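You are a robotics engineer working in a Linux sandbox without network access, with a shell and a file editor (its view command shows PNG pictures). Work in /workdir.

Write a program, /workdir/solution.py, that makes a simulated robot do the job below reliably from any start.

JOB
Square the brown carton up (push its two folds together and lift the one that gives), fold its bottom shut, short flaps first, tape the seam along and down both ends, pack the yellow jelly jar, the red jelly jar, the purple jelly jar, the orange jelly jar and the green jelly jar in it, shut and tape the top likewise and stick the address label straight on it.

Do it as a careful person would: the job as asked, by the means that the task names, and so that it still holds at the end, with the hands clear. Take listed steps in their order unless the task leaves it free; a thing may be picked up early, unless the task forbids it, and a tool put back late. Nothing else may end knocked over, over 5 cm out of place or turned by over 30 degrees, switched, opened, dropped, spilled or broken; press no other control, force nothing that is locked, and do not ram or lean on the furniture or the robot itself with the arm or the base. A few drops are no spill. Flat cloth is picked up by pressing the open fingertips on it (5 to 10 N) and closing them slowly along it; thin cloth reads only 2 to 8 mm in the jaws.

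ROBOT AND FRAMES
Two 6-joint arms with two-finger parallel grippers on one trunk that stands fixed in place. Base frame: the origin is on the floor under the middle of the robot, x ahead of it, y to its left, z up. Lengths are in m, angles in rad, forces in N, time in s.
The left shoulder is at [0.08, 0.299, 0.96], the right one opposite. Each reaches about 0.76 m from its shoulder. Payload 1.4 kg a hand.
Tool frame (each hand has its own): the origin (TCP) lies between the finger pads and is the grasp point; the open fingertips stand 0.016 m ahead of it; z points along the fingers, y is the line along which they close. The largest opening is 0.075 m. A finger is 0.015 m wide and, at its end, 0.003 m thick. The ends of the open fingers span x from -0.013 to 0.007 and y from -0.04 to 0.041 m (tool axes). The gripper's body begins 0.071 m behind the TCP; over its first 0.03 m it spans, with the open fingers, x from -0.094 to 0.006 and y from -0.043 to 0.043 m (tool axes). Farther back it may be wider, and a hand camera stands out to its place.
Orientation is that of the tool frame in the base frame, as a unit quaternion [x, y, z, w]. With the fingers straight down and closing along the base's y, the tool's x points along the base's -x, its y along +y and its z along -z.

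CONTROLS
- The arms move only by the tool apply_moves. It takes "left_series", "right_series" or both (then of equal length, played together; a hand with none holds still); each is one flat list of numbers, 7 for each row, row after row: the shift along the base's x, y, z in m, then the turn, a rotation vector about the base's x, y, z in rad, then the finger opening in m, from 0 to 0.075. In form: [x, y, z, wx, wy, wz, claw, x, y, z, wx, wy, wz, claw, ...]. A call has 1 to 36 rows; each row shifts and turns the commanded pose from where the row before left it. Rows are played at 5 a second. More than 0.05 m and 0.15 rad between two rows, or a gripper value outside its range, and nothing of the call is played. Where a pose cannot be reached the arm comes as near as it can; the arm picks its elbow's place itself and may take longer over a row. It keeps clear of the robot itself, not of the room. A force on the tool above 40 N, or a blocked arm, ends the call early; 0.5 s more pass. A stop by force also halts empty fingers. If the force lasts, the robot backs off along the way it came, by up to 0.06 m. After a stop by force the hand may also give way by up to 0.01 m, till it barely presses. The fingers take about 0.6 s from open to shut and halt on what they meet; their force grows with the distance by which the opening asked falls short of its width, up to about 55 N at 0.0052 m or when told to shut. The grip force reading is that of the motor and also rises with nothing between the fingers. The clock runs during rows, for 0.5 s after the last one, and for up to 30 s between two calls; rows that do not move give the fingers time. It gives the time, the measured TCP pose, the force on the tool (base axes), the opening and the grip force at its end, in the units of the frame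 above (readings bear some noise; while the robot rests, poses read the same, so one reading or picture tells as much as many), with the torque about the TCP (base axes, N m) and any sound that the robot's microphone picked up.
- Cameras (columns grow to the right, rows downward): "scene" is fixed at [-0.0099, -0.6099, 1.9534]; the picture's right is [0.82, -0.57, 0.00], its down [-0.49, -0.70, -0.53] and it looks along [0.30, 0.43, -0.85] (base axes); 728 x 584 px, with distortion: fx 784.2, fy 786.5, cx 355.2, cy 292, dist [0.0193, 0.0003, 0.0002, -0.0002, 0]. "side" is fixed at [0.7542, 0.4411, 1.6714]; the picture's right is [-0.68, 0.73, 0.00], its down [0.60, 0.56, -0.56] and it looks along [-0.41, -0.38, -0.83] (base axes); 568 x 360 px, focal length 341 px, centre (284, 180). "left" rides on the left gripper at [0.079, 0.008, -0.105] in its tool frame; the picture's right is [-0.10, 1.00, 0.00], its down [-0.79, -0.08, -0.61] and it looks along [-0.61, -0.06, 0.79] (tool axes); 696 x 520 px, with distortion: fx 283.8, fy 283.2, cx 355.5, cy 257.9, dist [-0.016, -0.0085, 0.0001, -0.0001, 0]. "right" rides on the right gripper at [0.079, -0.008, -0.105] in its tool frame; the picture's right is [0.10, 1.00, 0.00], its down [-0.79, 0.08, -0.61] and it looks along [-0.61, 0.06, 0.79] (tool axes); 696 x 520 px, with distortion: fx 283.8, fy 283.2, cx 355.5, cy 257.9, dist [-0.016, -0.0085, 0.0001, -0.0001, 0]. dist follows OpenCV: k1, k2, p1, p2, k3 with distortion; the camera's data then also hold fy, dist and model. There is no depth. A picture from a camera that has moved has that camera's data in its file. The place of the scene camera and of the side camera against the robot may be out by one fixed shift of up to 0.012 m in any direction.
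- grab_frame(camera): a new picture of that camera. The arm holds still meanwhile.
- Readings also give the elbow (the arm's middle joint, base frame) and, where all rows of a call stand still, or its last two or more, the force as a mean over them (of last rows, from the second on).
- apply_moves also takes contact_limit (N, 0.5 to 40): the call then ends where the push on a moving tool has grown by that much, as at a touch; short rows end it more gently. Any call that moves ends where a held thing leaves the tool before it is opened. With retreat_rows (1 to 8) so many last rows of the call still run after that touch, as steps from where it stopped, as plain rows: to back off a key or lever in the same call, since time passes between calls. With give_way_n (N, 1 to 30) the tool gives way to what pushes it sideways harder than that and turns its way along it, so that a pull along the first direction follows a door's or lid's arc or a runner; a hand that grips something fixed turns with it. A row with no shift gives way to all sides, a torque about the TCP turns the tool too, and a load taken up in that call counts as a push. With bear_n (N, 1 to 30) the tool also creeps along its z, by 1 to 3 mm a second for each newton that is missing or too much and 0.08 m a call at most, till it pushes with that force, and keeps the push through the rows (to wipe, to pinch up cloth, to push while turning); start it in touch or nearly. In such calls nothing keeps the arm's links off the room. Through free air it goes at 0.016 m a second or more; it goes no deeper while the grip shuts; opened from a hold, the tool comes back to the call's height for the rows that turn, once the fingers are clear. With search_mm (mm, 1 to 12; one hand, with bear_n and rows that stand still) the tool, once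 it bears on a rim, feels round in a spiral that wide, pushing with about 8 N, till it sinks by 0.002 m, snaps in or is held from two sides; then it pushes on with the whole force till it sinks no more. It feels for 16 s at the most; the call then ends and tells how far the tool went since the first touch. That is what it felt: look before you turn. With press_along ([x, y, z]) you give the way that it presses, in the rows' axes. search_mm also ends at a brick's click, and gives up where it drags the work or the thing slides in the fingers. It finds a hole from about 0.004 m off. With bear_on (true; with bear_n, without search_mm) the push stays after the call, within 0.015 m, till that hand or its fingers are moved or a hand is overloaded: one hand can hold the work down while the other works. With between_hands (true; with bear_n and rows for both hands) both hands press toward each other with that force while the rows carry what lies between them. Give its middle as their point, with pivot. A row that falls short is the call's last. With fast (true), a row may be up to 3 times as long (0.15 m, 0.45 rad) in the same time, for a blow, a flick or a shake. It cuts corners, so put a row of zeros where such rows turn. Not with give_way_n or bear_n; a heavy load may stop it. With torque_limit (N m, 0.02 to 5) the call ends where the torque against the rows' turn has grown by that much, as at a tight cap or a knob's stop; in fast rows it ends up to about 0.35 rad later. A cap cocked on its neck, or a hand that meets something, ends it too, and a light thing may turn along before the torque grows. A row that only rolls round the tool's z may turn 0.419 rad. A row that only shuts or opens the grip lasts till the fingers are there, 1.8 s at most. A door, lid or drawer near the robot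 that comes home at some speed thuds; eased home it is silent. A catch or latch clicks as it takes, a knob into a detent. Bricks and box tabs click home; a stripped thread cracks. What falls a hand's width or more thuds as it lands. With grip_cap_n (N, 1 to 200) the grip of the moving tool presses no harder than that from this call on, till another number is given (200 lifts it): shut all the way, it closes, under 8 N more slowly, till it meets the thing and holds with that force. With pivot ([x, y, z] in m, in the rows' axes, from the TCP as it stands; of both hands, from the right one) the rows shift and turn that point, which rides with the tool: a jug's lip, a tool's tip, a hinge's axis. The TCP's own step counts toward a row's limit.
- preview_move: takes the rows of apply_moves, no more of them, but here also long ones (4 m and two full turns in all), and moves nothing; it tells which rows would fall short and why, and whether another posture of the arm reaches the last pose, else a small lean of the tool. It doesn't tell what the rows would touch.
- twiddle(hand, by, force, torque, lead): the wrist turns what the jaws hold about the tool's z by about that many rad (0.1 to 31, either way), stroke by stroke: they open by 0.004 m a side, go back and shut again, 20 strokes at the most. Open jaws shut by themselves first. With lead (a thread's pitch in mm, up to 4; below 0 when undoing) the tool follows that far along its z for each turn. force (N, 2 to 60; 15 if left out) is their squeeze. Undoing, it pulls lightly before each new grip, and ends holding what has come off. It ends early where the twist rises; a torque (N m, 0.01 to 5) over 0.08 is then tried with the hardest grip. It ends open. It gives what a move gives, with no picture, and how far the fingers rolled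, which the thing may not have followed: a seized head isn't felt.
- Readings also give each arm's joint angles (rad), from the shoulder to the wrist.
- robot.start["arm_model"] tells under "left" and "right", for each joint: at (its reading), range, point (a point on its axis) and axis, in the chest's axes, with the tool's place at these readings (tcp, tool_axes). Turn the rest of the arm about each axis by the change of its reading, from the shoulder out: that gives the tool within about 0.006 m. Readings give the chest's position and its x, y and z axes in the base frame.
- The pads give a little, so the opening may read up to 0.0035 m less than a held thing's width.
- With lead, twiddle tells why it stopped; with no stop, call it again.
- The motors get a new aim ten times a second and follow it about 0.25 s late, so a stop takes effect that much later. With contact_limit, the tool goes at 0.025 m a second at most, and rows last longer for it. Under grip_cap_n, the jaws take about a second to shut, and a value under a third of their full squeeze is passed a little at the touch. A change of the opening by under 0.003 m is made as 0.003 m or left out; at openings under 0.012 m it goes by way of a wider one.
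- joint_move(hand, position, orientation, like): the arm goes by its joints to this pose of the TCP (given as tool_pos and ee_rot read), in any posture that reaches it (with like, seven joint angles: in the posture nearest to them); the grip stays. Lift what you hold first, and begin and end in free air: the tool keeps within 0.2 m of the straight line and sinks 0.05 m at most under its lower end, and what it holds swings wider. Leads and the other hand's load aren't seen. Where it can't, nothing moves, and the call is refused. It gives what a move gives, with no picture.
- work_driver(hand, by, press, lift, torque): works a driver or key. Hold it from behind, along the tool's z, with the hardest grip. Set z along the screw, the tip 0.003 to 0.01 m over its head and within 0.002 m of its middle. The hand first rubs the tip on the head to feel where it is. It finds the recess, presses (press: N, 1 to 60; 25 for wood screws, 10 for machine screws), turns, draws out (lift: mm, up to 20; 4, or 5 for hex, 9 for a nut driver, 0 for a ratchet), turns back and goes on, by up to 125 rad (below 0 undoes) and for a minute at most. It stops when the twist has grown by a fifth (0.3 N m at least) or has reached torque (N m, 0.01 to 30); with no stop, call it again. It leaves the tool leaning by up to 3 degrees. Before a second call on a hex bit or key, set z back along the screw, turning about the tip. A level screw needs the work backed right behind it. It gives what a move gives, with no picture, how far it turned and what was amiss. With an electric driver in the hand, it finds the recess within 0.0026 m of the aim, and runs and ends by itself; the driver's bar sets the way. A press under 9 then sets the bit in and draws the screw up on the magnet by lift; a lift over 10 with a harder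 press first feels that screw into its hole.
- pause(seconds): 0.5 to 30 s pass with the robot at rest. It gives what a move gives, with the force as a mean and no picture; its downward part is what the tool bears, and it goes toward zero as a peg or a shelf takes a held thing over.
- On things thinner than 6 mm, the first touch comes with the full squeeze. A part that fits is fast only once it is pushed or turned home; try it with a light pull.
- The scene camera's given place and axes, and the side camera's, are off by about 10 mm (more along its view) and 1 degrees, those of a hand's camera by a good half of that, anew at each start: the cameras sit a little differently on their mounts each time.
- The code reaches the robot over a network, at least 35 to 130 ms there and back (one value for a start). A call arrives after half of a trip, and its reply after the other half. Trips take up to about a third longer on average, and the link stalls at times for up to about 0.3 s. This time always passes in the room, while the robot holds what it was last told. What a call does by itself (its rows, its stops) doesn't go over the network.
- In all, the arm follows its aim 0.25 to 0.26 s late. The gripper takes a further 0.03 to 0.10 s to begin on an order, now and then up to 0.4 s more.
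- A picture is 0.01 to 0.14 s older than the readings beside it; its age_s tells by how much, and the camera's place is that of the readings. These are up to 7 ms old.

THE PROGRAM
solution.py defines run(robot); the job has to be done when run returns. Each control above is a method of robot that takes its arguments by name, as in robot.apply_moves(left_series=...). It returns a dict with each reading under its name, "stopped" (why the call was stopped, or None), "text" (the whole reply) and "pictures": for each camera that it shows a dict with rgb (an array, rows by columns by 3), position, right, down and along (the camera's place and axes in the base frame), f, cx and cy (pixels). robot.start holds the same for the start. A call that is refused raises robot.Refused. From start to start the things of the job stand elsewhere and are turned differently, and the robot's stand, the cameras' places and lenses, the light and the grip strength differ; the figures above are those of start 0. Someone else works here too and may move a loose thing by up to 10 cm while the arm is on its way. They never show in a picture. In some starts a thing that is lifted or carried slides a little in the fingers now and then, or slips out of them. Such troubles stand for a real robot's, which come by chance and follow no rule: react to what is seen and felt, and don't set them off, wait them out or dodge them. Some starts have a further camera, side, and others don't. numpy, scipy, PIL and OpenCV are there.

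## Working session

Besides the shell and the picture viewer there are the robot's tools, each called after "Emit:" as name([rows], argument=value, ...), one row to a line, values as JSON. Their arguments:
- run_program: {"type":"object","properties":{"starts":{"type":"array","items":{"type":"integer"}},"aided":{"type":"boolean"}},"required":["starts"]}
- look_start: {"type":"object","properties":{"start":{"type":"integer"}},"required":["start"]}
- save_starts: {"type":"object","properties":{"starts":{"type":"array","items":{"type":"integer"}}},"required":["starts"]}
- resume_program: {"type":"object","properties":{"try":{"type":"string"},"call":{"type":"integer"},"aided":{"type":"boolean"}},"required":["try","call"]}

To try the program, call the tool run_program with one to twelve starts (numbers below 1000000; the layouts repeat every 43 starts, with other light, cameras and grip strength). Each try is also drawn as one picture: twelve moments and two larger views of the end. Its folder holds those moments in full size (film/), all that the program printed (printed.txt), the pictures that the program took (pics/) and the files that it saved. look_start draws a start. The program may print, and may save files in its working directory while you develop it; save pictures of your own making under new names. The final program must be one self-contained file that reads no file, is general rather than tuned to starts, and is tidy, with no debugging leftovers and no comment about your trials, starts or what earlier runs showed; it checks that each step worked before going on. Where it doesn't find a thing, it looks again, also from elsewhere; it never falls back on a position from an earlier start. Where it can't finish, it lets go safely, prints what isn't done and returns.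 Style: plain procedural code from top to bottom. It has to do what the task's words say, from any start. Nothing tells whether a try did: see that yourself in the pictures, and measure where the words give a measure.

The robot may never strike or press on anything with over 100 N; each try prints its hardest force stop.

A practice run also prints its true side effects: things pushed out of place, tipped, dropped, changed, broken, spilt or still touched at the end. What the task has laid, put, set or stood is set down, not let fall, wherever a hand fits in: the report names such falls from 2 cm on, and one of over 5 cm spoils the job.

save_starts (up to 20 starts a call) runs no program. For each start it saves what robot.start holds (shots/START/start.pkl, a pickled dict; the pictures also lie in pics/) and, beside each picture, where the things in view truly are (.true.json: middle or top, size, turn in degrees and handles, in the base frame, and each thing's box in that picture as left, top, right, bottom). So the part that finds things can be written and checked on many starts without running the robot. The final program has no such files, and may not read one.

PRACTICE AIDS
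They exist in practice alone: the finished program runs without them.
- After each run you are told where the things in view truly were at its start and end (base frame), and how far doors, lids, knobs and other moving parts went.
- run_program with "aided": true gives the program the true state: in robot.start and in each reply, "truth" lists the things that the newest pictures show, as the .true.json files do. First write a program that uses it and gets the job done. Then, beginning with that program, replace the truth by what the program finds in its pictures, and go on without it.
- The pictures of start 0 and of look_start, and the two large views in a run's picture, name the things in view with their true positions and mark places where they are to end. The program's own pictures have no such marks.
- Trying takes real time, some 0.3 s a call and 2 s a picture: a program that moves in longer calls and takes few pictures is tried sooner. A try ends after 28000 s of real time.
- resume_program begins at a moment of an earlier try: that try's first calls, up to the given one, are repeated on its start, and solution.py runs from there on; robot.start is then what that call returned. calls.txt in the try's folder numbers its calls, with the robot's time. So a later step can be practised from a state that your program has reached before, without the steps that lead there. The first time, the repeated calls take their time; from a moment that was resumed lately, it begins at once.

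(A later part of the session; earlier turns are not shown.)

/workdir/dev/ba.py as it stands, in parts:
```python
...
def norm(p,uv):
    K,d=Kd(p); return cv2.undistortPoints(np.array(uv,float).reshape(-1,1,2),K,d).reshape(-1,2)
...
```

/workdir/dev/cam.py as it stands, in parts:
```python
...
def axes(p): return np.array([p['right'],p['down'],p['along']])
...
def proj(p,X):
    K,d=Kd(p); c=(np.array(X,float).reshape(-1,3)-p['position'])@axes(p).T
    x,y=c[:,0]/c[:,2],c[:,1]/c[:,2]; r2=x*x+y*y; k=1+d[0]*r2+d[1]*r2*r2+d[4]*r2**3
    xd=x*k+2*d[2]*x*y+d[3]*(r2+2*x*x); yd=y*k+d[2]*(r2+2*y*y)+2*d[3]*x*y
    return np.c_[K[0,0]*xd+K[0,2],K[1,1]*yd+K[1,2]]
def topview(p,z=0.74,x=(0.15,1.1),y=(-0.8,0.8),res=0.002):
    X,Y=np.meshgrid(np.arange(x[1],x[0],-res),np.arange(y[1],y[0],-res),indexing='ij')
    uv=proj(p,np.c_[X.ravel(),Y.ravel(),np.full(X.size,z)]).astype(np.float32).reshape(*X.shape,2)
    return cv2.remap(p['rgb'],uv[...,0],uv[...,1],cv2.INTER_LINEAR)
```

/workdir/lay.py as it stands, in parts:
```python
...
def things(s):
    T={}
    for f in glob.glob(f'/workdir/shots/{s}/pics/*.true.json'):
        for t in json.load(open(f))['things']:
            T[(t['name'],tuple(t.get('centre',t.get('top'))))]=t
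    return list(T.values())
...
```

```bash
cd /workdir; cat > dev/gauge.py <<'E'
import sys; sys.path.insert(0,'/workdir/dev'); sys.path.insert(0,'/workdir')
from cam import *; from kin import *; import pickle, lay
np.set_printoptions(precision=3,suppress=True,linewidth=200)
src=sys.argv[1]; s=int(src.split('start')[1])
data,_=pickle.load(open(src+'/cal.pkl','rb')); C,R,X,cnt=pickle.load(open(src+'/ba.pkl','rb'))
T=lay.things(s); J=np.array([t['centre'][:2] for t in T if t['name']=='jelly jar']); cc=[t for t in T if t['name']=='brown carton'][0]['centre']
def pic(i): p=dict(data[i][3]); p['position']=C[i]; p['right'],p['down'],p['along']=R[i]; return p
def apply(sc,Q,t):
    global C,R,X
    C=sc*C@Q.T+t; X=sc*X@Q.T+t; R=R@Q.T
rng=np.random.default_rng(0)
for it in range(4):
    P=X[(X[:,0]>0.28)&(X[:,0]<1.0)&(abs(X[:,1])<0.6)&(abs(X[:,2]-0.74)<0.05)&((abs(X[:,1]-cc[1]+0.075)>0.2)|(abs(X[:,0]-cc[0])>0.14))]
    best=None
    for k in range(2000):
        a=P[rng.choice(len(P),3,replace=False)]; n=np.cross(a[1]-a[0],a[2]-a[0]); n/=np.linalg.norm(n)*np.sign(n[2])
        m=abs((P-a[0])@n)<0.0015
        if n[2]>0.98 and (best is None or m.sum()>best.sum()): best=m
    c=P[best].mean(0); n=np.linalg.svd(P[best]-c)[2][2]; n*=np.sign(n[2]); Q=Rot.from_rotvec(np.cross(n,[0,0,1])).as_matrix()
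    apply(1,Q,np.r_[c[:2],0.74]-Q@c)
    found=[];ims=[]
    for j in J:
        st=[]
        for i in range(len(data)):
            if cnt[i]<40 or data[i][0] not in('left','right'): continue
            p=pic(i); v=np.r_[j,0.805]-C[i]
            if v@R[i][2]<0.1 or -v[2]/np.linalg.norm(v)<0.55: continue
            uv=proj(p,np.r_[j,0.805])[0]
            if not(40<uv[0]<650 and 40<uv[1]<230 or (40<uv[1]<330 and (40<uv[0]<130 or 570<uv[0]<650))): continue
            st.append(topview(p,0.805,(j[0]-0.06,j[0]+0.06),(j[1]-0.06,j[1]+0.06),0.0005)[:240,:240].astype(np.float32))
        if not st: found.append([np.nan]*2); continue
        G=0
        for t in st:
            t=cv2.GaussianBlur(t,(0,0),1.5); g=np.sqrt((cv2.Sobel(t,-1,1,0)**2+cv2.Sobel(t,-1,0,1)**2).sum(2)); G=G+np.minimum(g,60)
        yy,xx=np.mgrid[-60:61,-60:61]; ker=np.exp(-(np.hypot(xx,yy)-50)**2/4).astype(np.float32); ker-=ker.mean()
        sc=cv2.matchTemplate(G.astype(np.float32),ker,cv2.TM_CCORR); r,c_=np.unravel_index(sc.argmax(),sc.shape)
        found.append([j[0]+0.06-(r+60)*0.0005,j[1]+0.06-(c_+60)*0.0005]); ims.append(np.median(st,0).astype(np.uint8))
    F=np.array(found); ok=~np.isnan(F[:,0]); a=F[ok]@[1,1j]; b=J[ok]@[1,1j]
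    k=((b-b.mean())*np.conj(a-a.mean())).sum()/(abs(a-a.mean())**2).sum(); t=b.mean()-k*a.mean()
    print(best.sum(),len(P),'scale',abs(k),'rot',np.degrees(np.angle(k)),'res',(abs(k*a+t-b)*1000).round(1))
    apply(abs(k),Rz(np.angle(k)),np.array([t.real,t.imag,0.74*(1-abs(k))]))
Image.fromarray(np.hstack(ims)).save('/workdir/v/m.png')
pickle.dump((C,R,X,cnt),open(src+'/ba2.pkl','wb'))
for i,d in enumerate(data):
    if cnt[i]<40 or d[2] is None: continue
    h=d[0]; q=geo(h,d[2][h+'_joint angles']); Rr=Rot.from_matrix(axes(d[3])).as_matrix(); E=R[i].T@Rr
    tcp=C[i]+E@(np.array(d[2][h+'_tool_pos'])-d[3]['position'])
    if i%3==0: print(h[0],q.round(2),'rot',np.degrees(Rz(-q[0])@Rot.from_matrix(E).as_rotvec()).round(1),'tcp',(Rz(-q[0])@(tcp-d[2][h+'_tool_pos'])*1000).round())
E
python3 dev/gauge.py runs/014_start17; python3 dev/gauge.py runs/014_start41
```

```text
19 151 scale 1.016792738184936 rot 0.7008087055704383 res [2.2 3.6 4.  7.5 7.4]
18 144 scale 0.976071105765215 rot -1.2154764784606535 res [0.6 0.2 0.6 6.1 5.7]
17 123 scale 1.014441983773346 rot 0.32905317526229283 res [0.9 0.2 0.6 1.6 1.6]
18 132 scale 0.994807661774299 rot 0.05717973807022763 res [0.9 1.2 0.8 2.1 2.1]
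l [ 0.36  0.14  1.91  0.96 -0.57  0.04] rot [ 2.4 -1.  -1.3] tcp [ 0. -3. -2.]
l [-0.76  0.39  1.52  1.07 -0.27  0.34] rot [ 2.5  0.  -1.4] tcp [ 9. -0. -2.]
l [ 0.16 -0.13  2.23  0.47 -0.05 -1.05] rot [ 2.7 -0.2 -0.9] tcp [-0. -2.  0.]
l [ 0.12  0.1   2.1   0.66 -0.21  0.03] rot [ 2.6 -0.3 -1.1] tcp [ 1. -1.  1.]
l [ 0.31  0.39  1.9   0.96 -0.7  -0.84] rot [ 2.2 -1.6 -1.8] tcp [-3. -5. -6.]
l [-0.31 -0.02  1.8   1.03 -0.12  0.27] rot [ 2.5  0.  -1.1] tcp [ 7. -1.  1.]
r [ 0.68 -0.27  2.25  0.72 -0.09 -1.35] rot [ 0.2 -4.9  3.8] tcp [ 6. 11. 15.]
r [ 0.74 -0.12  2.27  0.58  0.06 -1.13] rot [ 0.1 -5.4  3.8] tcp [ 8. 10. 14.]
r [ 0.88  0.09  1.92  0.74 -0.17  1.24] rot [-0.  -4.5  3.5] tcp [-1. 14. 10.]
r [-0.06  0.37  1.48  0.96 -0.01  1.14] rot [ 0.2 -5.   3.8] tcp [-5. -2.  7.]
r [ 0.82  0.52  1.18  1.06 -0.04 -0.89] rot [ 0.1 -4.9  3.5] tcp [ 8.  8. 11.]
r [ 0.79  0.59  1.04  1.39 -0.56  0.31] rot [ 1.3 -3.2  2.9] tcp [2. 9. 2.]
r [-0.13  0.22  1.36  1.4   0.35  0.6 ] rot [ 0.7 -6.4  3.4] tcp [-1. -7.  3.]
r [-0.24  0.55  1.57  0.72  0.18  1.14] rot [ 0.1 -5.4  3.4] tcp [-5. -6.  7.]
22 139 scale 1.0255794083467968 rot -1.6757180528996727 res [ 8.7  9.1  1.2 26.8 26.3]
21 171 scale 0.9763012355113535 rot 1.5110765848923253 res [13.8 10.7 15.8 19.6 20.9]
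50 248 scale 1.016236036208023 rot -2.471746538649802 res [10.9 14.  19.1  1.3]
58 271 scale 0.9703097308190236 rot 0.943330897930987 res [ 7.6 13.6 22.1  7.4 10.6]
l [ 0.35  0.14  1.91  0.96 -0.57  0.03] rot [ 2.4  1.6 -2.1] tcp [ 13. -35. -82.]
l [-0.73  0.09  1.82  1.31  0.19  0.91] rot [ 1.5  2.5 -3. ] tcp [ 37.  13. -78.]
l [-0.76  0.38  1.53  1.06 -0.27  0.33] rot [ 2.4  2.9 -2.2] tcp [ 26.  13. -87.]
l [ 0.16 -0.13  2.22  0.47 -0.04 -1.05] rot [ 2.4  3.  -2. ] tcp [ 18. -37. -88.]
l [ 0.12  0.1   2.09  0.66 -0.21  0.03] rot [ 2.5  2.2 -2. ] tcp [ 21. -25. -81.]
l [-1.    0.09  2.03  0.63 -0.03  1.41] rot [ 1.5  3.1 -2.3] tcp [ 29.  23. -87.]
l [ 0.3   0.39  1.9   0.94 -0.7  -0.84] rot [ 2.2  1.6 -2.8] tcp [ 13. -39. -78.]
l [-0.31 -0.02  1.81  1.02 -0.12  0.27] rot [ 2.4  2.6 -2. ] tcp [ 31.  -7. -85.]
r [ 0.68 -0.27  2.25  0.72 -0.09 -1.35] rot [-3.3  0.3 -1.9] tcp [ -2. -25. -84.]
r [ 0.74 -0.12  2.26  0.6   0.06 -1.12] rot [-3.5  0.4 -1.7] tcp [ -1. -26. -83.]
r [ 0.89  0.08  1.92  0.74 -0.17  1.24] rot [-3.1  0.3 -1.6] tcp [  1. -40. -81.]
r [ 0.82  0.52  1.17  1.07 -0.04 -0.89] rot [-3.6  0.6 -2. ] tcp [ -3. -29. -81.]
r [ 0.8   0.59  1.05  1.39 -0.56  0.31] rot [-3.2  0.5 -1. ] tcp [  4. -32. -79.]
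r [-0.13  0.22  1.35  1.4   0.35  0.61] rot [-2.7  1.  -0.8] tcp [ 22. -22. -92.]/workdir/dev/gauge.py:16: RuntimeWarning: invalid value encountered in divide
  a=P[rng.choice(len(P),3,replace=False)]; n=np.cross(a[1]-a[0],a[2]-a[0]); n/=np.linalg.norm(n)*np.sign(n[2])
```

```bash
cd /workdir; cat > dev/fit.py <<'E'
import sys; sys.path.insert(0,'/workdir/dev'); sys.path.insert(0,'/workdir')
from cam import *; from kin import *; import pickle
from scipy.optimize import least_squares
np.set_printoptions(precision=2,suppress=True,linewidth=200)
def frames(h,q):
    psi,q1,q3,q4,phi,rho=q
    A0=Rz(psi); S=BASE[h]+A0@[L0,0,0]; A1=A0@Ry(q1); E=S+A1@[0,0,L1]; A2=A1@Ry(q3-np.pi/2); P4=E+A2@[0.245,0,0.06]
    A3=A2@Ry(q4); W=P4+A3@[L3,0,0]; A4=A3@Rz(phi); A5=A4@Rx(rho)
    return [BASE[h],S,E,P4,W,W],[np.array([0,0,1.]),A0[:,1],A0[:,1],A0[:,1],A3[:,2],A4[:,0]],A5@R0
def grav(h,q):
    P,Ax,R=frames(h,q); ms=[(1,1.4,(P[1]+P[2])/2),(2,1.0,(P[2]+P[3])/2),(3,0.47,P[4]),(4,0.4,P[4]),(5,0.7,P[4]+R@[0,0,0.07])]
    return np.array([sum(m*np.cross(c-P[j],[0,0,-9.81])@Ax[j] for l,m,c in ms if l>=j) for j in range(6)])
for src in sys.argv[1:]:
  data,_=pickle.load(open(src+'/cal.pkl','rb')); C,R,X,cnt=pickle.load(open(src+'/ba.pkl','rb'))
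  I=[i for i,d in enumerate(data) if cnt[i]>=60 and d[2] is not None]
  Q={};M={};G={}
  for i in I:
    d=data[i];h=d[0]; Q[i]=geo(h,d[2][h+'_joint angles']); p,Rt=fk(h,Q[i])[:2]; G[i]=grav(h,Q[i])
    M[i]=(Rt.T@(d[3]['position']-p),Rt.T@Rot.from_matrix(axes(d[3]).T).as_matrix())
  for mode in (0,1,2):
    def res(x,out=False):
        r=[]; Qg=Rot.from_rotvec(x[:3]).as_matrix()
        for i in I:
            h=data[i][0]; v=x[7:25] if h=='left' else x[25:43]
            q=Q[i]+v[:6]+(mode>0)*x[43:49]*G[i]+(mode>1)*v[12:18]*np.tanh(G[i]/0.03)
            p,Rt=fk(h,q)[:2]; pc=p+Rt@(M[i][0]+v[6:9]); Rc=Rt@Rot.from_rotvec(v[9:12]).as_matrix()@M[i][1]
            c0=np.array([0.4,0,1]); Ct=(1+x[6])*Qg@(C[i]-c0)+c0+x[3:6]
            r.append(np.r_[(pc-Ct)*1000,Rot.from_matrix(Rc@R[i]@Qg.T).as_rotvec()*300])
        r=np.array(r)
        return r if out else np.r_[r.ravel(),x[7:]*3]
    f=least_squares(res,np.zeros(49),loss='soft_l1'); x=f.x; r=res(x,True)
    print(src,'mode',mode,'rms mm',np.sqrt((r[:,:3]**2).mean()).round(2),'deg',np.degrees(np.sqrt((r[:,3:]**2).mean())/300).round(2),'gauge',np.degrees(x[:3]),x[3:7]*1000,'flex',np.degrees(x[43:49]))
    for v in (x[7:25],x[25:43]): print('   dq',np.degrees(v[:6]),'mount',v[6:9]*1000,np.degrees(v[9:12]),'play',np.degrees(v[12:18]))
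E
python3 dev/fit.py runs/014_start17 runs/014_start41
```

```text
runs/014_start17 mode 0 rms mm 0.67 deg 0.15 gauge [ 0.62 -1.84  1.65] [ 9.83 10.55 -3.39  8.39] flex [0. 0. 0. 0. 0. 0.]
   dq [ 1.36  0.37  0.32 -0.72  2.2   0.3 ] mount [-2.12  3.63  3.44] [ 0.28 -0.03  1.33] play [-0.  0.  0. -0.  0.  0.]
   dq [ 1.56  0.35  0.42 -5.83  1.38 -1.07] mount [ 1.46 -8.48 -1.71] [-0.08 -0.15 -2.56] play [0. 0. 0. 0. 0. 0.]
runs/014_start17 mode 1 rms mm 0.63 deg 0.12 gauge [ 0.63 -1.65  1.66] [ 9.62 10.7  -4.69  8.38] flex [-0.    0.03  0.02  0.43  1.01  0.  ]
   dq [ 1.39  0.19  0.32 -0.93  2.12 -0.05] mount [-2.24  4.33  3.75] [0.31 0.05 1.68] play [-0.  0. -0.  0. -0.  0.]
   dq [ 1.57  0.14  0.38 -6.    1.48 -0.87] mount [ 1.31 -9.02 -1.09] [-0.06 -0.08 -2.71] play [-0.  0.  0.  0. -0.  0.]
runs/014_start17 mode 2 rms mm 0.62 deg 0.11 gauge [ 0.64 -1.65  1.67] [ 9.58 10.72 -4.83  8.34] flex [0.   0.03 0.01 0.29 0.66 0.  ]
   dq [ 1.38  0.1   0.21 -1.05  2.1  -0.04] mount [-2.26  4.35  3.74] [0.28 0.03 1.65] play [-0.    0.1   0.21  0.17  0.08 -0.  ]
   dq [ 1.57  0.07  0.24 -6.07  1.48 -0.63] mount [ 1.23 -9.52 -1.09] [-0.07 -0.09 -2.96] play [0.   0.07 0.24 0.12 0.06 0.  ]
runs/014_start41 mode 0 rms mm 0.63 deg 0.15 gauge [-0.38  0.93  0.53] [-4.49  6.59 -4.31  3.16] flex [0. 0. 0. 0. 0. 0.]
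   dq [ 0.47  0.42  0.39  2.24  0.7  -1.97] mount [5.7  9.66 1.61] [-0.61 -0.32  2.82] play [ 0. -0.  0.  0. -0.  0.]
   dq [ 2.11  0.12  0.35  0.52 -4.11 -2.  ] mount [-5.34  7.85 -0.02] [-0.15  0.3   2.05] play [0. 0. 0. 0. 0. 0.]
runs/014_start41 mode 1 rms mm 0.59 deg 0.11 gauge [-0.36  1.08  0.54] [-4.59  6.68 -5.56  3.16] flex [-0.    0.03 -0.    0.5   1.11  0.  ]
   dq [ 0.5   0.22  0.46  2.02  0.61 -2.27] mount [ 5.6  10.36  2.07] [-0.59 -0.24  3.11] play [0. 0. 0. 0. 0. 0.]
   dq [ 2.11 -0.09  0.4   0.3  -4.01 -1.53] mount [-5.43  6.81  0.73] [-0.13  0.4   1.6 ] play [-0. -0. -0. -0. -0. -0.]
runs/014_start41 mode 2 rms mm 0.57 deg 0.1 gauge [-0.36  1.07  0.54] [-4.58  6.73 -5.67  3.17] flex [0.   0.03 0.01 0.28 0.61 0.  ]
   dq [ 0.51  0.12  0.22  1.94  0.6  -1.89] mount [5.69 9.52 2.04] [-0.6  -0.25  2.75] play [0.   0.12 0.22 0.17 0.12 0.  ]
   dq [ 2.12 -0.03  0.19  0.17 -4.02 -1.39] mount [-5.45  6.52  0.7 ] [-0.13  0.36  1.48] play [-0.   -0.03  0.19  0.21  0.03  0.  ]
```

```bash
cd /workdir
mkdir -p src; cat > src/a_base.py <<'E'
import cv2
import numpy as np
from scipy import ndimage
from scipy.optimize import least_squares
from scipy.spatial.transform import Rotation

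LEFT, RIGHT = "left", "right"
HANDS = (LEFT, RIGHT)
SIDE = {LEFT: 1.0, RIGHT: -1.0}
EX, EY, EZ = np.eye(3)
rad = np.radians


# ---------------------------------------------------------------- small geometry

def vec(*values):
    return np.array(values, float)


def unit(v):
    return np.asarray(v, float) / np.linalg.norm(v)


def turn(rotvec):
    return Rotation.from_rotvec(rotvec).as_matrix()


def rotvec(R):
    return Rotation.from_matrix(R).as_rotvec()


def rot_x(a):
    c, s = np.cos(a), np.sin(a)
    return np.array([[1, 0, 0], [0, c, -s], [0, s, c]])


def rot_y(a):
    c, s = np.cos(a), np.sin(a)
    return np.array([[c, 0, s], [0, 1, 0], [-s, 0, c]])


def rot_z(a):
    c, s = np.cos(a), np.sin(a)
    return np.array([[c, -s, 0], [s, c, 0], [0, 0, 1]])


def tool_axes(z, x):
    """Tool orientation with the fingers along z and the camera's side toward x."""
    z = unit(z)
    x = unit(np.asarray(x, float) - z * np.dot(x, z))
    return np.column_stack([x, np.cross(z, x), z])


def pointing(yaw=0.0, tilt=0.0, roll=0.0):
    """Fingers down, tilted outward along the heading yaw, then rolled (degrees)."""
    return rot_z(rad(yaw)) @ rot_y(-rad(tilt)) @ np.diag([-1.0, 1.0, -1.0]) @ rot_z(-rad(roll))


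# ---------------------------------------------------------------- arm kinematics
# Joints: base yaw, shoulder, elbow, wrist pitch, wrist yaw, roll.

ARM_BASE = {LEFT: vec(0.06, 0.3, 0.96), RIGHT: vec(0.06, -0.3, 0.96)}
SHOULDER, UPPER_ARM, FOREARM, WRIST = 0.02, 0.264, vec(0.245, 0, 0.06), 0.074
WRIST_TO_TCP = vec(0.044, 0, 0.1663)
TOOL_AT_ZERO = rot_y(np.pi / 2)
JOINT_LOW = vec(-2.5, -1.536, 0.035, -1.536, -1.536, -2.059)
JOINT_HIGH = vec(2.5, 2.059, 3.054, 1.536, 1.536, 2.059)


def forward(hand, q):
    A = rot_z(q[0])
    p = ARM_BASE[hand] + A[:, 0] * SHOULDER
    A = A @ rot_y(q[1])
    p = p + A[:, 2] * UPPER_ARM
    A = A @ rot_y(q[2] - np.pi / 2)
    p = p + A @ FOREARM
    A = A @ rot_y(q[3])
    R = A @ rot_z(q[4]) @ rot_x(q[5]) @ TOOL_AT_ZERO
    return p + A[:, 0] * WRIST + R @ WRIST_TO_TCP, R


def inverse(hand, p, R):
    """Joint angles for a pose, and by how much the arm could still stretch."""
    w = p - R @ WRIST_TO_TCP - ARM_BASE[hand]
    yaw = np.arctan2(w[1], w[0])
    M = rot_z(-yaw) @ R @ TOOL_AT_ZERO.T
    side = np.arcsin(np.clip(M[1, 0], -1, 1))
    pitch = (np.arctan2(-M[2, 0], M[0, 0]) + np.pi / 2) % (2 * np.pi) - np.pi / 2
    N = (rot_y(pitch) @ rot_z(side)).T @ M
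    out = np.hypot(w[0], w[1]) - WRIST * np.cos(pitch) - SHOULDER
    up = w[2] + WRIST * np.sin(pitch)
    a, b, d = UPPER_ARM, np.linalg.norm(FOREARM), np.hypot(out, up)
    shoulder = np.pi / 2 - np.arctan2(up, out) - np.arccos(np.clip((a * a + d * d - b * b) / (2 * a * d), -1, 1))
    elbow = np.arccos(np.clip((d * d - a * a - b * b) / (2 * a * b), -1, 1)) + np.arctan2(FOREARM[2], FOREARM[0])
    q = vec(yaw, shoulder, elbow, pitch - shoulder - elbow + np.pi / 2, side, np.arctan2(N[2, 1], N[1, 1]))
    return q, a + b - d


def joint_readings(hand, reply):
    j, s = reply[hand + "_joint angles"], SIDE[hand]
    return vec(-s * j[0], j[1], j[3], j[4], s * (j[5] - np.pi / 2), -s * j[6])


def wrist_sag(q):
    """How far the wrist joints give under the hand's own weight."""
    pitch = q[1] + q[2] + q[3] - np.pi / 2
    return vec(0, 0, 0, np.cos(pitch) * (0.009 + 0.004 * np.cos(q[4])), -0.009 * np.sin(pitch) * np.sin(q[4]), 0)


# ---------------------------------------------------------------- cameras

def lens(picture):
    K = np.array([[picture["f"], 0, picture["cx"]], [0, picture.get("fy", picture["f"]), picture["cy"]], [0, 0, 1]])
    return K, np.array(picture.get("dist", np.zeros(5)), float)


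def camera_axes(picture):
    return Rotation.from_matrix(np.column_stack([picture["right"], picture["down"], picture["along"]])).as_matrix()


def normalised(picture, pixels):
    K, dist = lens(picture)
    xy = cv2.undistortPoints(np.asarray(pixels, float).reshape(-1, 1, 2), K, dist).reshape(-1, 2)
    return np.column_stack([xy, np.ones(len(xy))])


def features(picture, on_hand):
    grey = cv2.createCLAHE(2.0, (6, 6)).apply(cv2.cvtColor(picture["rgb"], cv2.COLOR_RGB2GRAY))
    mask = np.full(grey.shape, 255, np.uint8)
    if on_hand:
        outline = np.array([[-105, -55], [-55, -55], [-60, 100], [50, 100], [45, -55], [95, -55],
                            [235, 110], [205, 400], [-235, 400], [-255, 110]])
        cv2.fillPoly(mask, [(outline * picture["f"] / 284 + [picture["cx"], picture["cy"]]).astype(np.int32)], 0)
    points, descriptors = cv2.SIFT_create(1800, contrastThreshold=0.02).detectAndCompute(grey, mask)
    if len(points) < 10:
        return np.zeros((0, 3)), np.zeros((0, 128), np.float32)
    return normalised(picture, [k.pt for k in points]), np.sqrt(descriptors / descriptors.sum(1, keepdims=True))


def matches(a, b):
    """Rays of the features that two pictures share and that fit one rigid motion."""
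    none = np.zeros((0, 3)), np.zeros((0, 3))
    if min(len(a[0]), len(b[0])) < 10:
        return none
    likeness = a[1] @ b[1].T
    rows, best = np.arange(len(likeness)), likeness.argmax(1)
    mutual = likeness.argmax(0)[best] == rows
    first = likeness[rows, best].copy()
    likeness[rows, best] = 0
    keep = mutual & (1 - first < 0.6 * (1 - likeness.max(1)))
    ra, rb = a[0][keep], b[0][best[keep]]
    if len(ra) < 15:
        return none
    _, fits = cv2.findEssentialMat(ra[:, :2].copy(), rb[:, :2].copy(), np.eye(3), cv2.RANSAC, 0.999, 0.004, 400)
    if fits is None or fits.sum() < 12:
        return none
    return ra[fits[:, 0] > 0], rb[fits[:, 0] > 0]


def hand_camera_pose(view, errors):
    """True place and axes of a hand's camera, given that arm's twelve errors."""
    q = view["joints"]
    p, R = forward(view["hand"], q + wrist_sag(q) + errors[:6])
    return p + R @ (view["mount"][0] + errors[6:9]), R @ turn(errors[9:12]) @ view["mount"][1]


def solve_errors(views):
    """Joint offsets and camera mounts of both arms under which all shared features line up."""
    found = [features(v, True) for v in views]
    pairs = [(i, j, *matches(found[i], found[j])) for i in range(len(views)) for j in range(i)]
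    first = np.concatenate([np.full(len(a), i) for i, _, a, _ in pairs])
    second = np.concatenate([np.full(len(a), j) for _, j, a, _ in pairs])
    rays_a, rays_b = np.vstack([m[2] for m in pairs]), np.vstack([m[3] for m in pairs])
    weight = np.concatenate([np.full(len(a), min(1.0, np.sqrt(60 / max(len(a), 1)))) for _, _, a, _ in pairs])
    spread = np.tile(np.r_[rad([2, 0.6, 0.6, 4, 4, 3]), [0.005] * 3, rad([0.6] * 3)], 2)

    def misses(x):
        poses = [hand_camera_pose(v, x[:12] if v["hand"] == LEFT else x[12:]) for v in views]
        place, axes = np.array([c for c, _ in poses]), np.array([A for _, A in poses])
        a = np.einsum("nij,nj->ni", axes[first], rays_a)
        b = np.einsum("nij,nj->ni", axes[second], rays_b)
        base = place[first] - place[second]
        na, nb = np.cross(base, b), np.cross(base, a)
        return 284 * (a * na).sum(1) / np.sqrt((na ** 2).sum(1) + (nb ** 2).sum(1) + 1e-9)

    x = np.zeros(24)
    for scale in (30, 10, 3, 1.5, 1.0):
        for _ in range(3):
            e = misses(x)
            w = weight / np.sqrt(scale ** 2 + e ** 2)
            J = np.column_stack([(misses(x + 1e-5 * d) - e) / 1e-5 for d in np.eye(24)]) * w[:, None]
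            x -= np.linalg.solve(J.T @ J + np.diag(spread ** -2), J.T @ (e * w) + x / spread ** 2)
    good = np.abs(misses(x)) < 1.5
    across = np.array([views[i]["hand"] != views[j]["hand"] for i, j in zip(first, second)], bool)
    return {LEFT: x[:12], RIGHT: x[12:]}, int(good.sum()), int((good & across).sum())
E
cat > dev/t5.py <<'E'
import sys,pickle,time; sys.path.insert(0,'/workdir/src')
from a_base import *
np.set_printoptions(precision=2,suppress=True,linewidth=200)
def mk(d):
    h=d[0]; v=dict(d[3]); v['hand']=h; v['joints']=joint_readings(h,d[2]); p,R=forward(h,v['joints'])
    v['mount']=(R.T@(v['position']-p),R.T@camera_axes(v)); return v
def diff(a,b):
    o=[]
    for h in HANDS:
        for p in ([0.4,0,0.76],[0.45,SIDE[h]*0.4,0.78],[0.4,0,0.92]):
            q,_=inverse(h,np.array(p),pointing(-SIDE[h]*30,20)); o.append(np.linalg.norm(forward(h,q+a[h][:6])[0]-forward(h,q+b[h][:6])[0])*1000)
    return np.array(o)
if __name__=='__main__':
  for src in ('runs/014_start17','runs/014_start41'):
    data,_=pickle.load(open(src+'/cal.pkl','rb')); V=[mk(d) for d in data[:52]]
    t=time.time(); full,n,m=solve_errors(V[::2]); print(time.time()-t,n,m)
    for h in HANDS: print(np.degrees(full[h][:6]),full[h][6:9]*1000,np.degrees(full[h][9:]))
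    for k in (1,11,19):
        t=time.time(); e,n,m=solve_errors(V[k:k+7]+V[26+k:26+k+7]); print(round(time.time()-t),n,m,diff(e,full))
E
python3 dev/t5.py
```

```text
36.17079210281372 4862 1834
[ 1.2   1.27 -0.24 -1.13  1.95  1.7 ] [-1.68  1.03  5.08] [0.21 0.12 0.  ]
[ 1.29  0.12  1.   -6.32  1.52 -3.56] [ 3.22 -3.37  1.55] [-0.03 -0.18 -0.13]
10 975 319 [4.7  4.69 4.55 3.   3.08 2.9 ]
9 953 450 [10.32  9.62 10.48  8.4   8.86  7.52]
12 1535 700 [12.95 11.63 13.56  8.45  8.18  8.21]
41.79589581489563 3675 1201
[ 0.28  1.4  -0.24  1.82  0.55  0.84] [6.13 3.66 4.52] [-0.57 -0.13  0.02]
[ 1.78  0.29  0.27  0.48 -3.9  -0.12] [-5.87  3.39  2.78] [-0.05  0.45 -0.12]
13 1119 277 [4.36 3.98 4.93 3.39 2.99 3.3 ]
14 768 387 [7.64 7.05 8.23 2.44 2.11 2.31]
12 1375 571 [9.57 8.43 9.99 3.77 3.28 3.25]
```

```bash
cd /workdir && ls -R dev src && cat src/a_base.py && cat solution.py
```

```text
dev:
__pycache__
ba.py
cam.py
fit.py
gauge.py
kin.py
lib0.py
mont.py
t1.py
t2.py
t3.py
t4.py
t5.py

dev/__pycache__:
kin.cpython-313.pyc
lib0.cpython-313.pyc

src:
a_base.py
import cv2
import numpy as np
from scipy import ndimage
from scipy.optimize import least_squares
from scipy.spatial.transform import Rotation

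LEFT, RIGHT = "left", "right"
HANDS = (LEFT, RIGHT)
SIDE = {LEFT: 1.0, RIGHT: -1.0}
EX, EY, EZ = np.eye(3)
rad = np.radians


# ---------------------------------------------------------------- small geometry

def vec(*values):
    return np.array(values, float)


def unit(v):
    return np.asarray(v, float) / np.linalg.norm(v)


def turn(rotvec):
    return Rotation.from_rotvec(rotvec).as_matrix()


def rotvec(R):
    return Rotation.from_matrix(R).as_rotvec()


def rot_x(a):
    c, s = np.cos(a), np.sin(a)
    return np.array([[1, 0, 0], [0, c, -s], [0, s, c]])


def rot_y(a):
    c, s = np.cos(a), np.sin(a)
    return np.array([[c, 0, s], [0, 1, 0], [-s, 0, c]])


def rot_z(a):
    c, s = np.cos(a), np.sin(a)
    return np.array([[c, -s, 0], [s, c, 0], [0, 0, 1]])


def tool_axes(z, x):
    """Tool orientation with the fingers along z and the camera's side toward x."""
    z = unit(z)
    x = unit(np.asarray(x, float) - z * np.dot(x, z))
    return np.column_stack([x, np.cross(z, x), z])


def pointing(yaw=0.0, tilt=0.0, roll=0.0):
    """Fingers down, tilted outward along the heading yaw, then rolled (degrees)."""
    return rot_z(rad(yaw)) @ rot_y(-rad(tilt)) @ np.diag([-1.0, 1.0, -1.0]) @ rot_z(-rad(roll))


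# ---------------------------------------------------------------- arm kinematics
# Joints: base yaw, shoulder, elbow, wrist pitch, wrist yaw, roll.

ARM_BASE = {LEFT: vec(0.06, 0.3, 0.96), RIGHT: vec(0.06, -0.3, 0.96)}
SHOULDER, UPPER_ARM, FOREARM, WRIST = 0.02, 0.264, vec(0.245, 0, 0.06), 0.074
WRIST_TO_TCP = vec(0.044, 0, 0.1663)
TOOL_AT_ZERO = rot_y(np.pi / 2)
JOINT_LOW = vec(-2.5, -1.536, 0.035, -1.536, -1.536, -2.059)
JOINT_HIGH = vec(2.5, 2.059, 3.054, 1.536, 1.536, 2.059)


def forward(hand, q):
    A = rot_z(q[0])
    p = ARM_BASE[hand] + A[:, 0] * SHOULDER
    A = A @ rot_y(q[1])
    p = p + A[:, 2] * UPPER_ARM
    A = A @ rot_y(q[2] - np.pi / 2)
    p = p + A @ FOREARM
    A = A @ rot_y(q[3])
    R = A @ rot_z(q[4]) @ rot_x(q[5]) @ TOOL_AT_ZERO
    return p + A[:, 0] * WRIST + R @ WRIST_TO_TCP, R


def inverse(hand, p, R):
    """Joint angles for a pose, and by how much the arm could still stretch."""
    w = p - R @ WRIST_TO_TCP - ARM_BASE[hand]
    yaw = np.arctan2(w[1], w[0])
    M = rot_z(-yaw) @ R @ TOOL_AT_ZERO.T
    side = np.arcsin(np.clip(M[1, 0], -1, 1))
    pitch = (np.arctan2(-M[2, 0], M[0, 0]) + np.pi / 2) % (2 * np.pi) - np.pi / 2
    N = (rot_y(pitch) @ rot_z(side)).T @ M
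    out = np.hypot(w[0], w[1]) - WRIST * np.cos(pitch) - SHOULDER
    up = w[2] + WRIST * np.sin(pitch)
    a, b, d = UPPER_ARM, np.linalg.norm(FOREARM), np.hypot(out, up)
    shoulder = np.pi / 2 - np.arctan2(up, out) - np.arccos(np.clip((a * a + d * d - b * b) / (2 * a * d), -1, 1))
    elbow = np.arccos(np.clip((d * d - a * a - b * b) / (2 * a * b), -1, 1)) + np.arctan2(FOREARM[2], FOREARM[0])
    q = vec(yaw, shoulder, elbow, pitch - shoulder - elbow + np.pi / 2, side, np.arctan2(N[2, 1], N[1, 1]))
    return q, a + b - d


def joint_readings(hand, reply):
    j, s = reply[hand + "_joint angles"], SIDE[hand]
    return vec(-s * j[0], j[1], j[3], j[4], s * (j[5] - np.pi / 2), -s * j[6])


def wrist_sag(q):
    """How far the wrist joints give under the hand's own weight."""
    pitch = q[1] + q[2] + q[3] - np.pi / 2
    return vec(0, 0, 0, np.cos(pitch) * (0.009 + 0.004 * np.cos(q[4])), -0.009 * np.sin(pitch) * np.sin(q[4]), 0)


# ---------------------------------------------------------------- cameras

def lens(picture):
    K = np.array([[picture["f"], 0, picture["cx"]], [0, picture.get("fy", picture["f"]), picture["cy"]], [0, 0, 1]])
    return K, np.array(picture.get("dist", np.zeros(5)), float)


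def camera_axes(picture):
    return Rotation.from_matrix(np.column_stack([picture["right"], picture["down"], picture["along"]])).as_matrix()


def normalised(picture, pixels):
    K, dist = lens(picture)
    xy = cv2.undistortPoints(np.asarray(pixels, float).reshape(-1, 1, 2), K, dist).reshape(-1, 2)
    return np.column_stack([xy, np.ones(len(xy))])


def features(picture, on_hand):
    grey = cv2.createCLAHE(2.0, (6, 6)).apply(cv2.cvtColor(picture["rgb"], cv2.COLOR_RGB2GRAY))
    mask = np.full(grey.shape, 255, np.uint8)
    if on_hand:
        outline = np.array([[-105, -55], [-55, -55], [-60, 100], [50, 100], [45, -55], [95, -55],
                            [235, 110], [205, 400], [-235, 400], [-255, 110]])
        cv2.fillPoly(mask, [(outline * picture["f"] / 284 + [picture["cx"], picture["cy"]]).astype(np.int32)], 0)
    points, descriptors = cv2.SIFT_create(1800, contrastThreshold=0.02).detectAndCompute(grey, mask)
    if len(points) < 10:
        return np.zeros((0, 3)), np.zeros((0, 128), np.float32)
    return normalised(picture, [k.pt for k in points]), np.sqrt(descriptors / descriptors.sum(1, keepdims=True))


def matches(a, b):
    """Rays of the features that two pictures share and that fit one rigid motion."""
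    none = np.zeros((0, 3)), np.zeros((0, 3))
    if min(len(a[0]), len(b[0])) < 10:
        return none
    likeness = a[1] @ b[1].T
    rows, best = np.arange(len(likeness)), likeness.argmax(1)
    mutual = likeness.argmax(0)[best] == rows
    first = likeness[rows, best].copy()
    likeness[rows, best] = 0
    keep = mutual & (1 - first < 0.6 * (1 - likeness.max(1)))
    ra, rb = a[0][keep], b[0][best[keep]]
    if len(ra) < 15:
        return none
    _, fits = cv2.findEssentialMat(ra[:, :2].copy(), rb[:, :2].copy(), np.eye(3), cv2.RANSAC, 0.999, 0.004, 400)
    if fits is None or fits.sum() < 12:
        return none
    return ra[fits[:, 0] > 0], rb[fits[:, 0] > 0]


def hand_camera_pose(view, errors):
    """True place and axes of a hand's camera, given that arm's twelve errors."""
    q = view["joints"]
    p, R = forward(view["hand"], q + wrist_sag(q) + errors[:6])
    return p + R @ (view["mount"][0] + errors[6:9]), R @ turn(errors[9:12]) @ view["mount"][1]


def solve_errors(views):
    """Joint offsets and camera mounts of both arms under which all shared features line up."""
    found = [features(v, True) for v in views]
    pairs = [(i, j, *matches(found[i], found[j])) for i in range(len(views)) for j in range(i)]
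    first = np.concatenate([np.full(len(a), i) for i, _, a, _ in pairs])
    second = np.concatenate([np.full(len(a), j) for _, j, a, _ in pairs])
    rays_a, rays_b = np.vstack([m[2] for m in pairs]), np.vstack([m[3] for m in pairs])
    weight = np.concatenate([np.full(len(a), min(1.0, np.sqrt(60 / max(len(a), 1)))) for _, _, a, _ in pairs])
    spread = np.tile(np.r_[rad([2, 0.6, 0.6, 4, 4, 3]), [0.005] * 3, rad([0.6] * 3)], 2)

    def misses(x):
        poses = [hand_camera_pose(v, x[:12] if v["hand"] == LEFT else x[12:]) for v in views]
        place, axes = np.array([c for c, _ in poses]), np.array([A for _, A in poses])
        a = np.einsum("nij,nj->ni", axes[first], rays_a)
        b = np.einsum("nij,nj->ni", axes[second], rays_b)
        base = place[first] - place[second]
        na, nb = np.cross(base, b), np.cross(base, a)
        return 284 * (a * na).sum(1) / np.sqrt((na ** 2).sum(1) + (nb ** 2).sum(1) + 1e-9)

    x = np.zeros(24)
    for scale in (30, 10, 3, 1.5, 1.0):
        for _ in range(3):
            e = misses(x)
            w = weight / np.sqrt(scale ** 2 + e ** 2)
            J = np.column_stack([(misses(x + 1e-5 * d) - e) / 1e-5 for d in np.eye(24)]) * w[:, None]
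            x -= np.linalg.solve(J.T @ J + np.diag(spread ** -2), J.T @ (e * w) + x / spread ** 2)
    good = np.abs(misses(x)) < 1.5
    across = np.array([views[i]["hand"] != views[j]["hand"] for i, j in zip(first, second)], bool)
    return {LEFT: x[:12], RIGHT: x[12:]}, int(good.sum()), int((good & across).sum())
import sys; sys.path.insert(0,'/workdir/dev')
from lib0 import *
def run(robot):
    init(robot); rng=np.random.default_rng(1); data=[]
    for h,s in ((L,1),(R_,-1)):
        o=L if h==R_ else R_
        go(o,[0.26,-s*0.45,1.0],ori(-s*30,10))
        k=0
        while k<26:
            p=np.array([rng.uniform(0.28,0.52),s*rng.uniform(-0.08,0.42),rng.uniform(0.88,1.08)])
            psi=np.degrees(np.arctan2(p[1]-s*0.3,p[0]-0.06))
            R=Rz(rad(psi))@Ry(-rad(rng.uniform(-5,45)))@Rx(rad(rng.uniform(-40,40)))@D@Rz(rad(rng.uniform(-95,95)))
            a=tgt(h); rows=seg(a,(p,R,0.075),20)
            if min(margin(h,q,Q) for q,Q,c in rows)<0.06: continue
            if (R@[-0.61,0,0.79])[2]>-0.45: continue
            if min((p+R@v)[2] for v in ([0.1,0,-0.11],[-0.09,0.07,-0.05],[-0.09,-0.07,-0.05]))<0.86: continue
            go(h,p,R,hold=1); pic=grab(h); k+=1
            data.append((h,S.n,{k_:v for k_,v in S.r.items() if k_.startswith(h)},pic))
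    for c in ('scene','side'): data.append((c,S.n+1,None,grab(c)))
    pickle.dump((data,robot.start['arm_model']),open('cal.pkl','wb'))
    r=robot.preview_move(right_series=[0,0,0.01,0,0,0,0.07]); log(r['text'])
```

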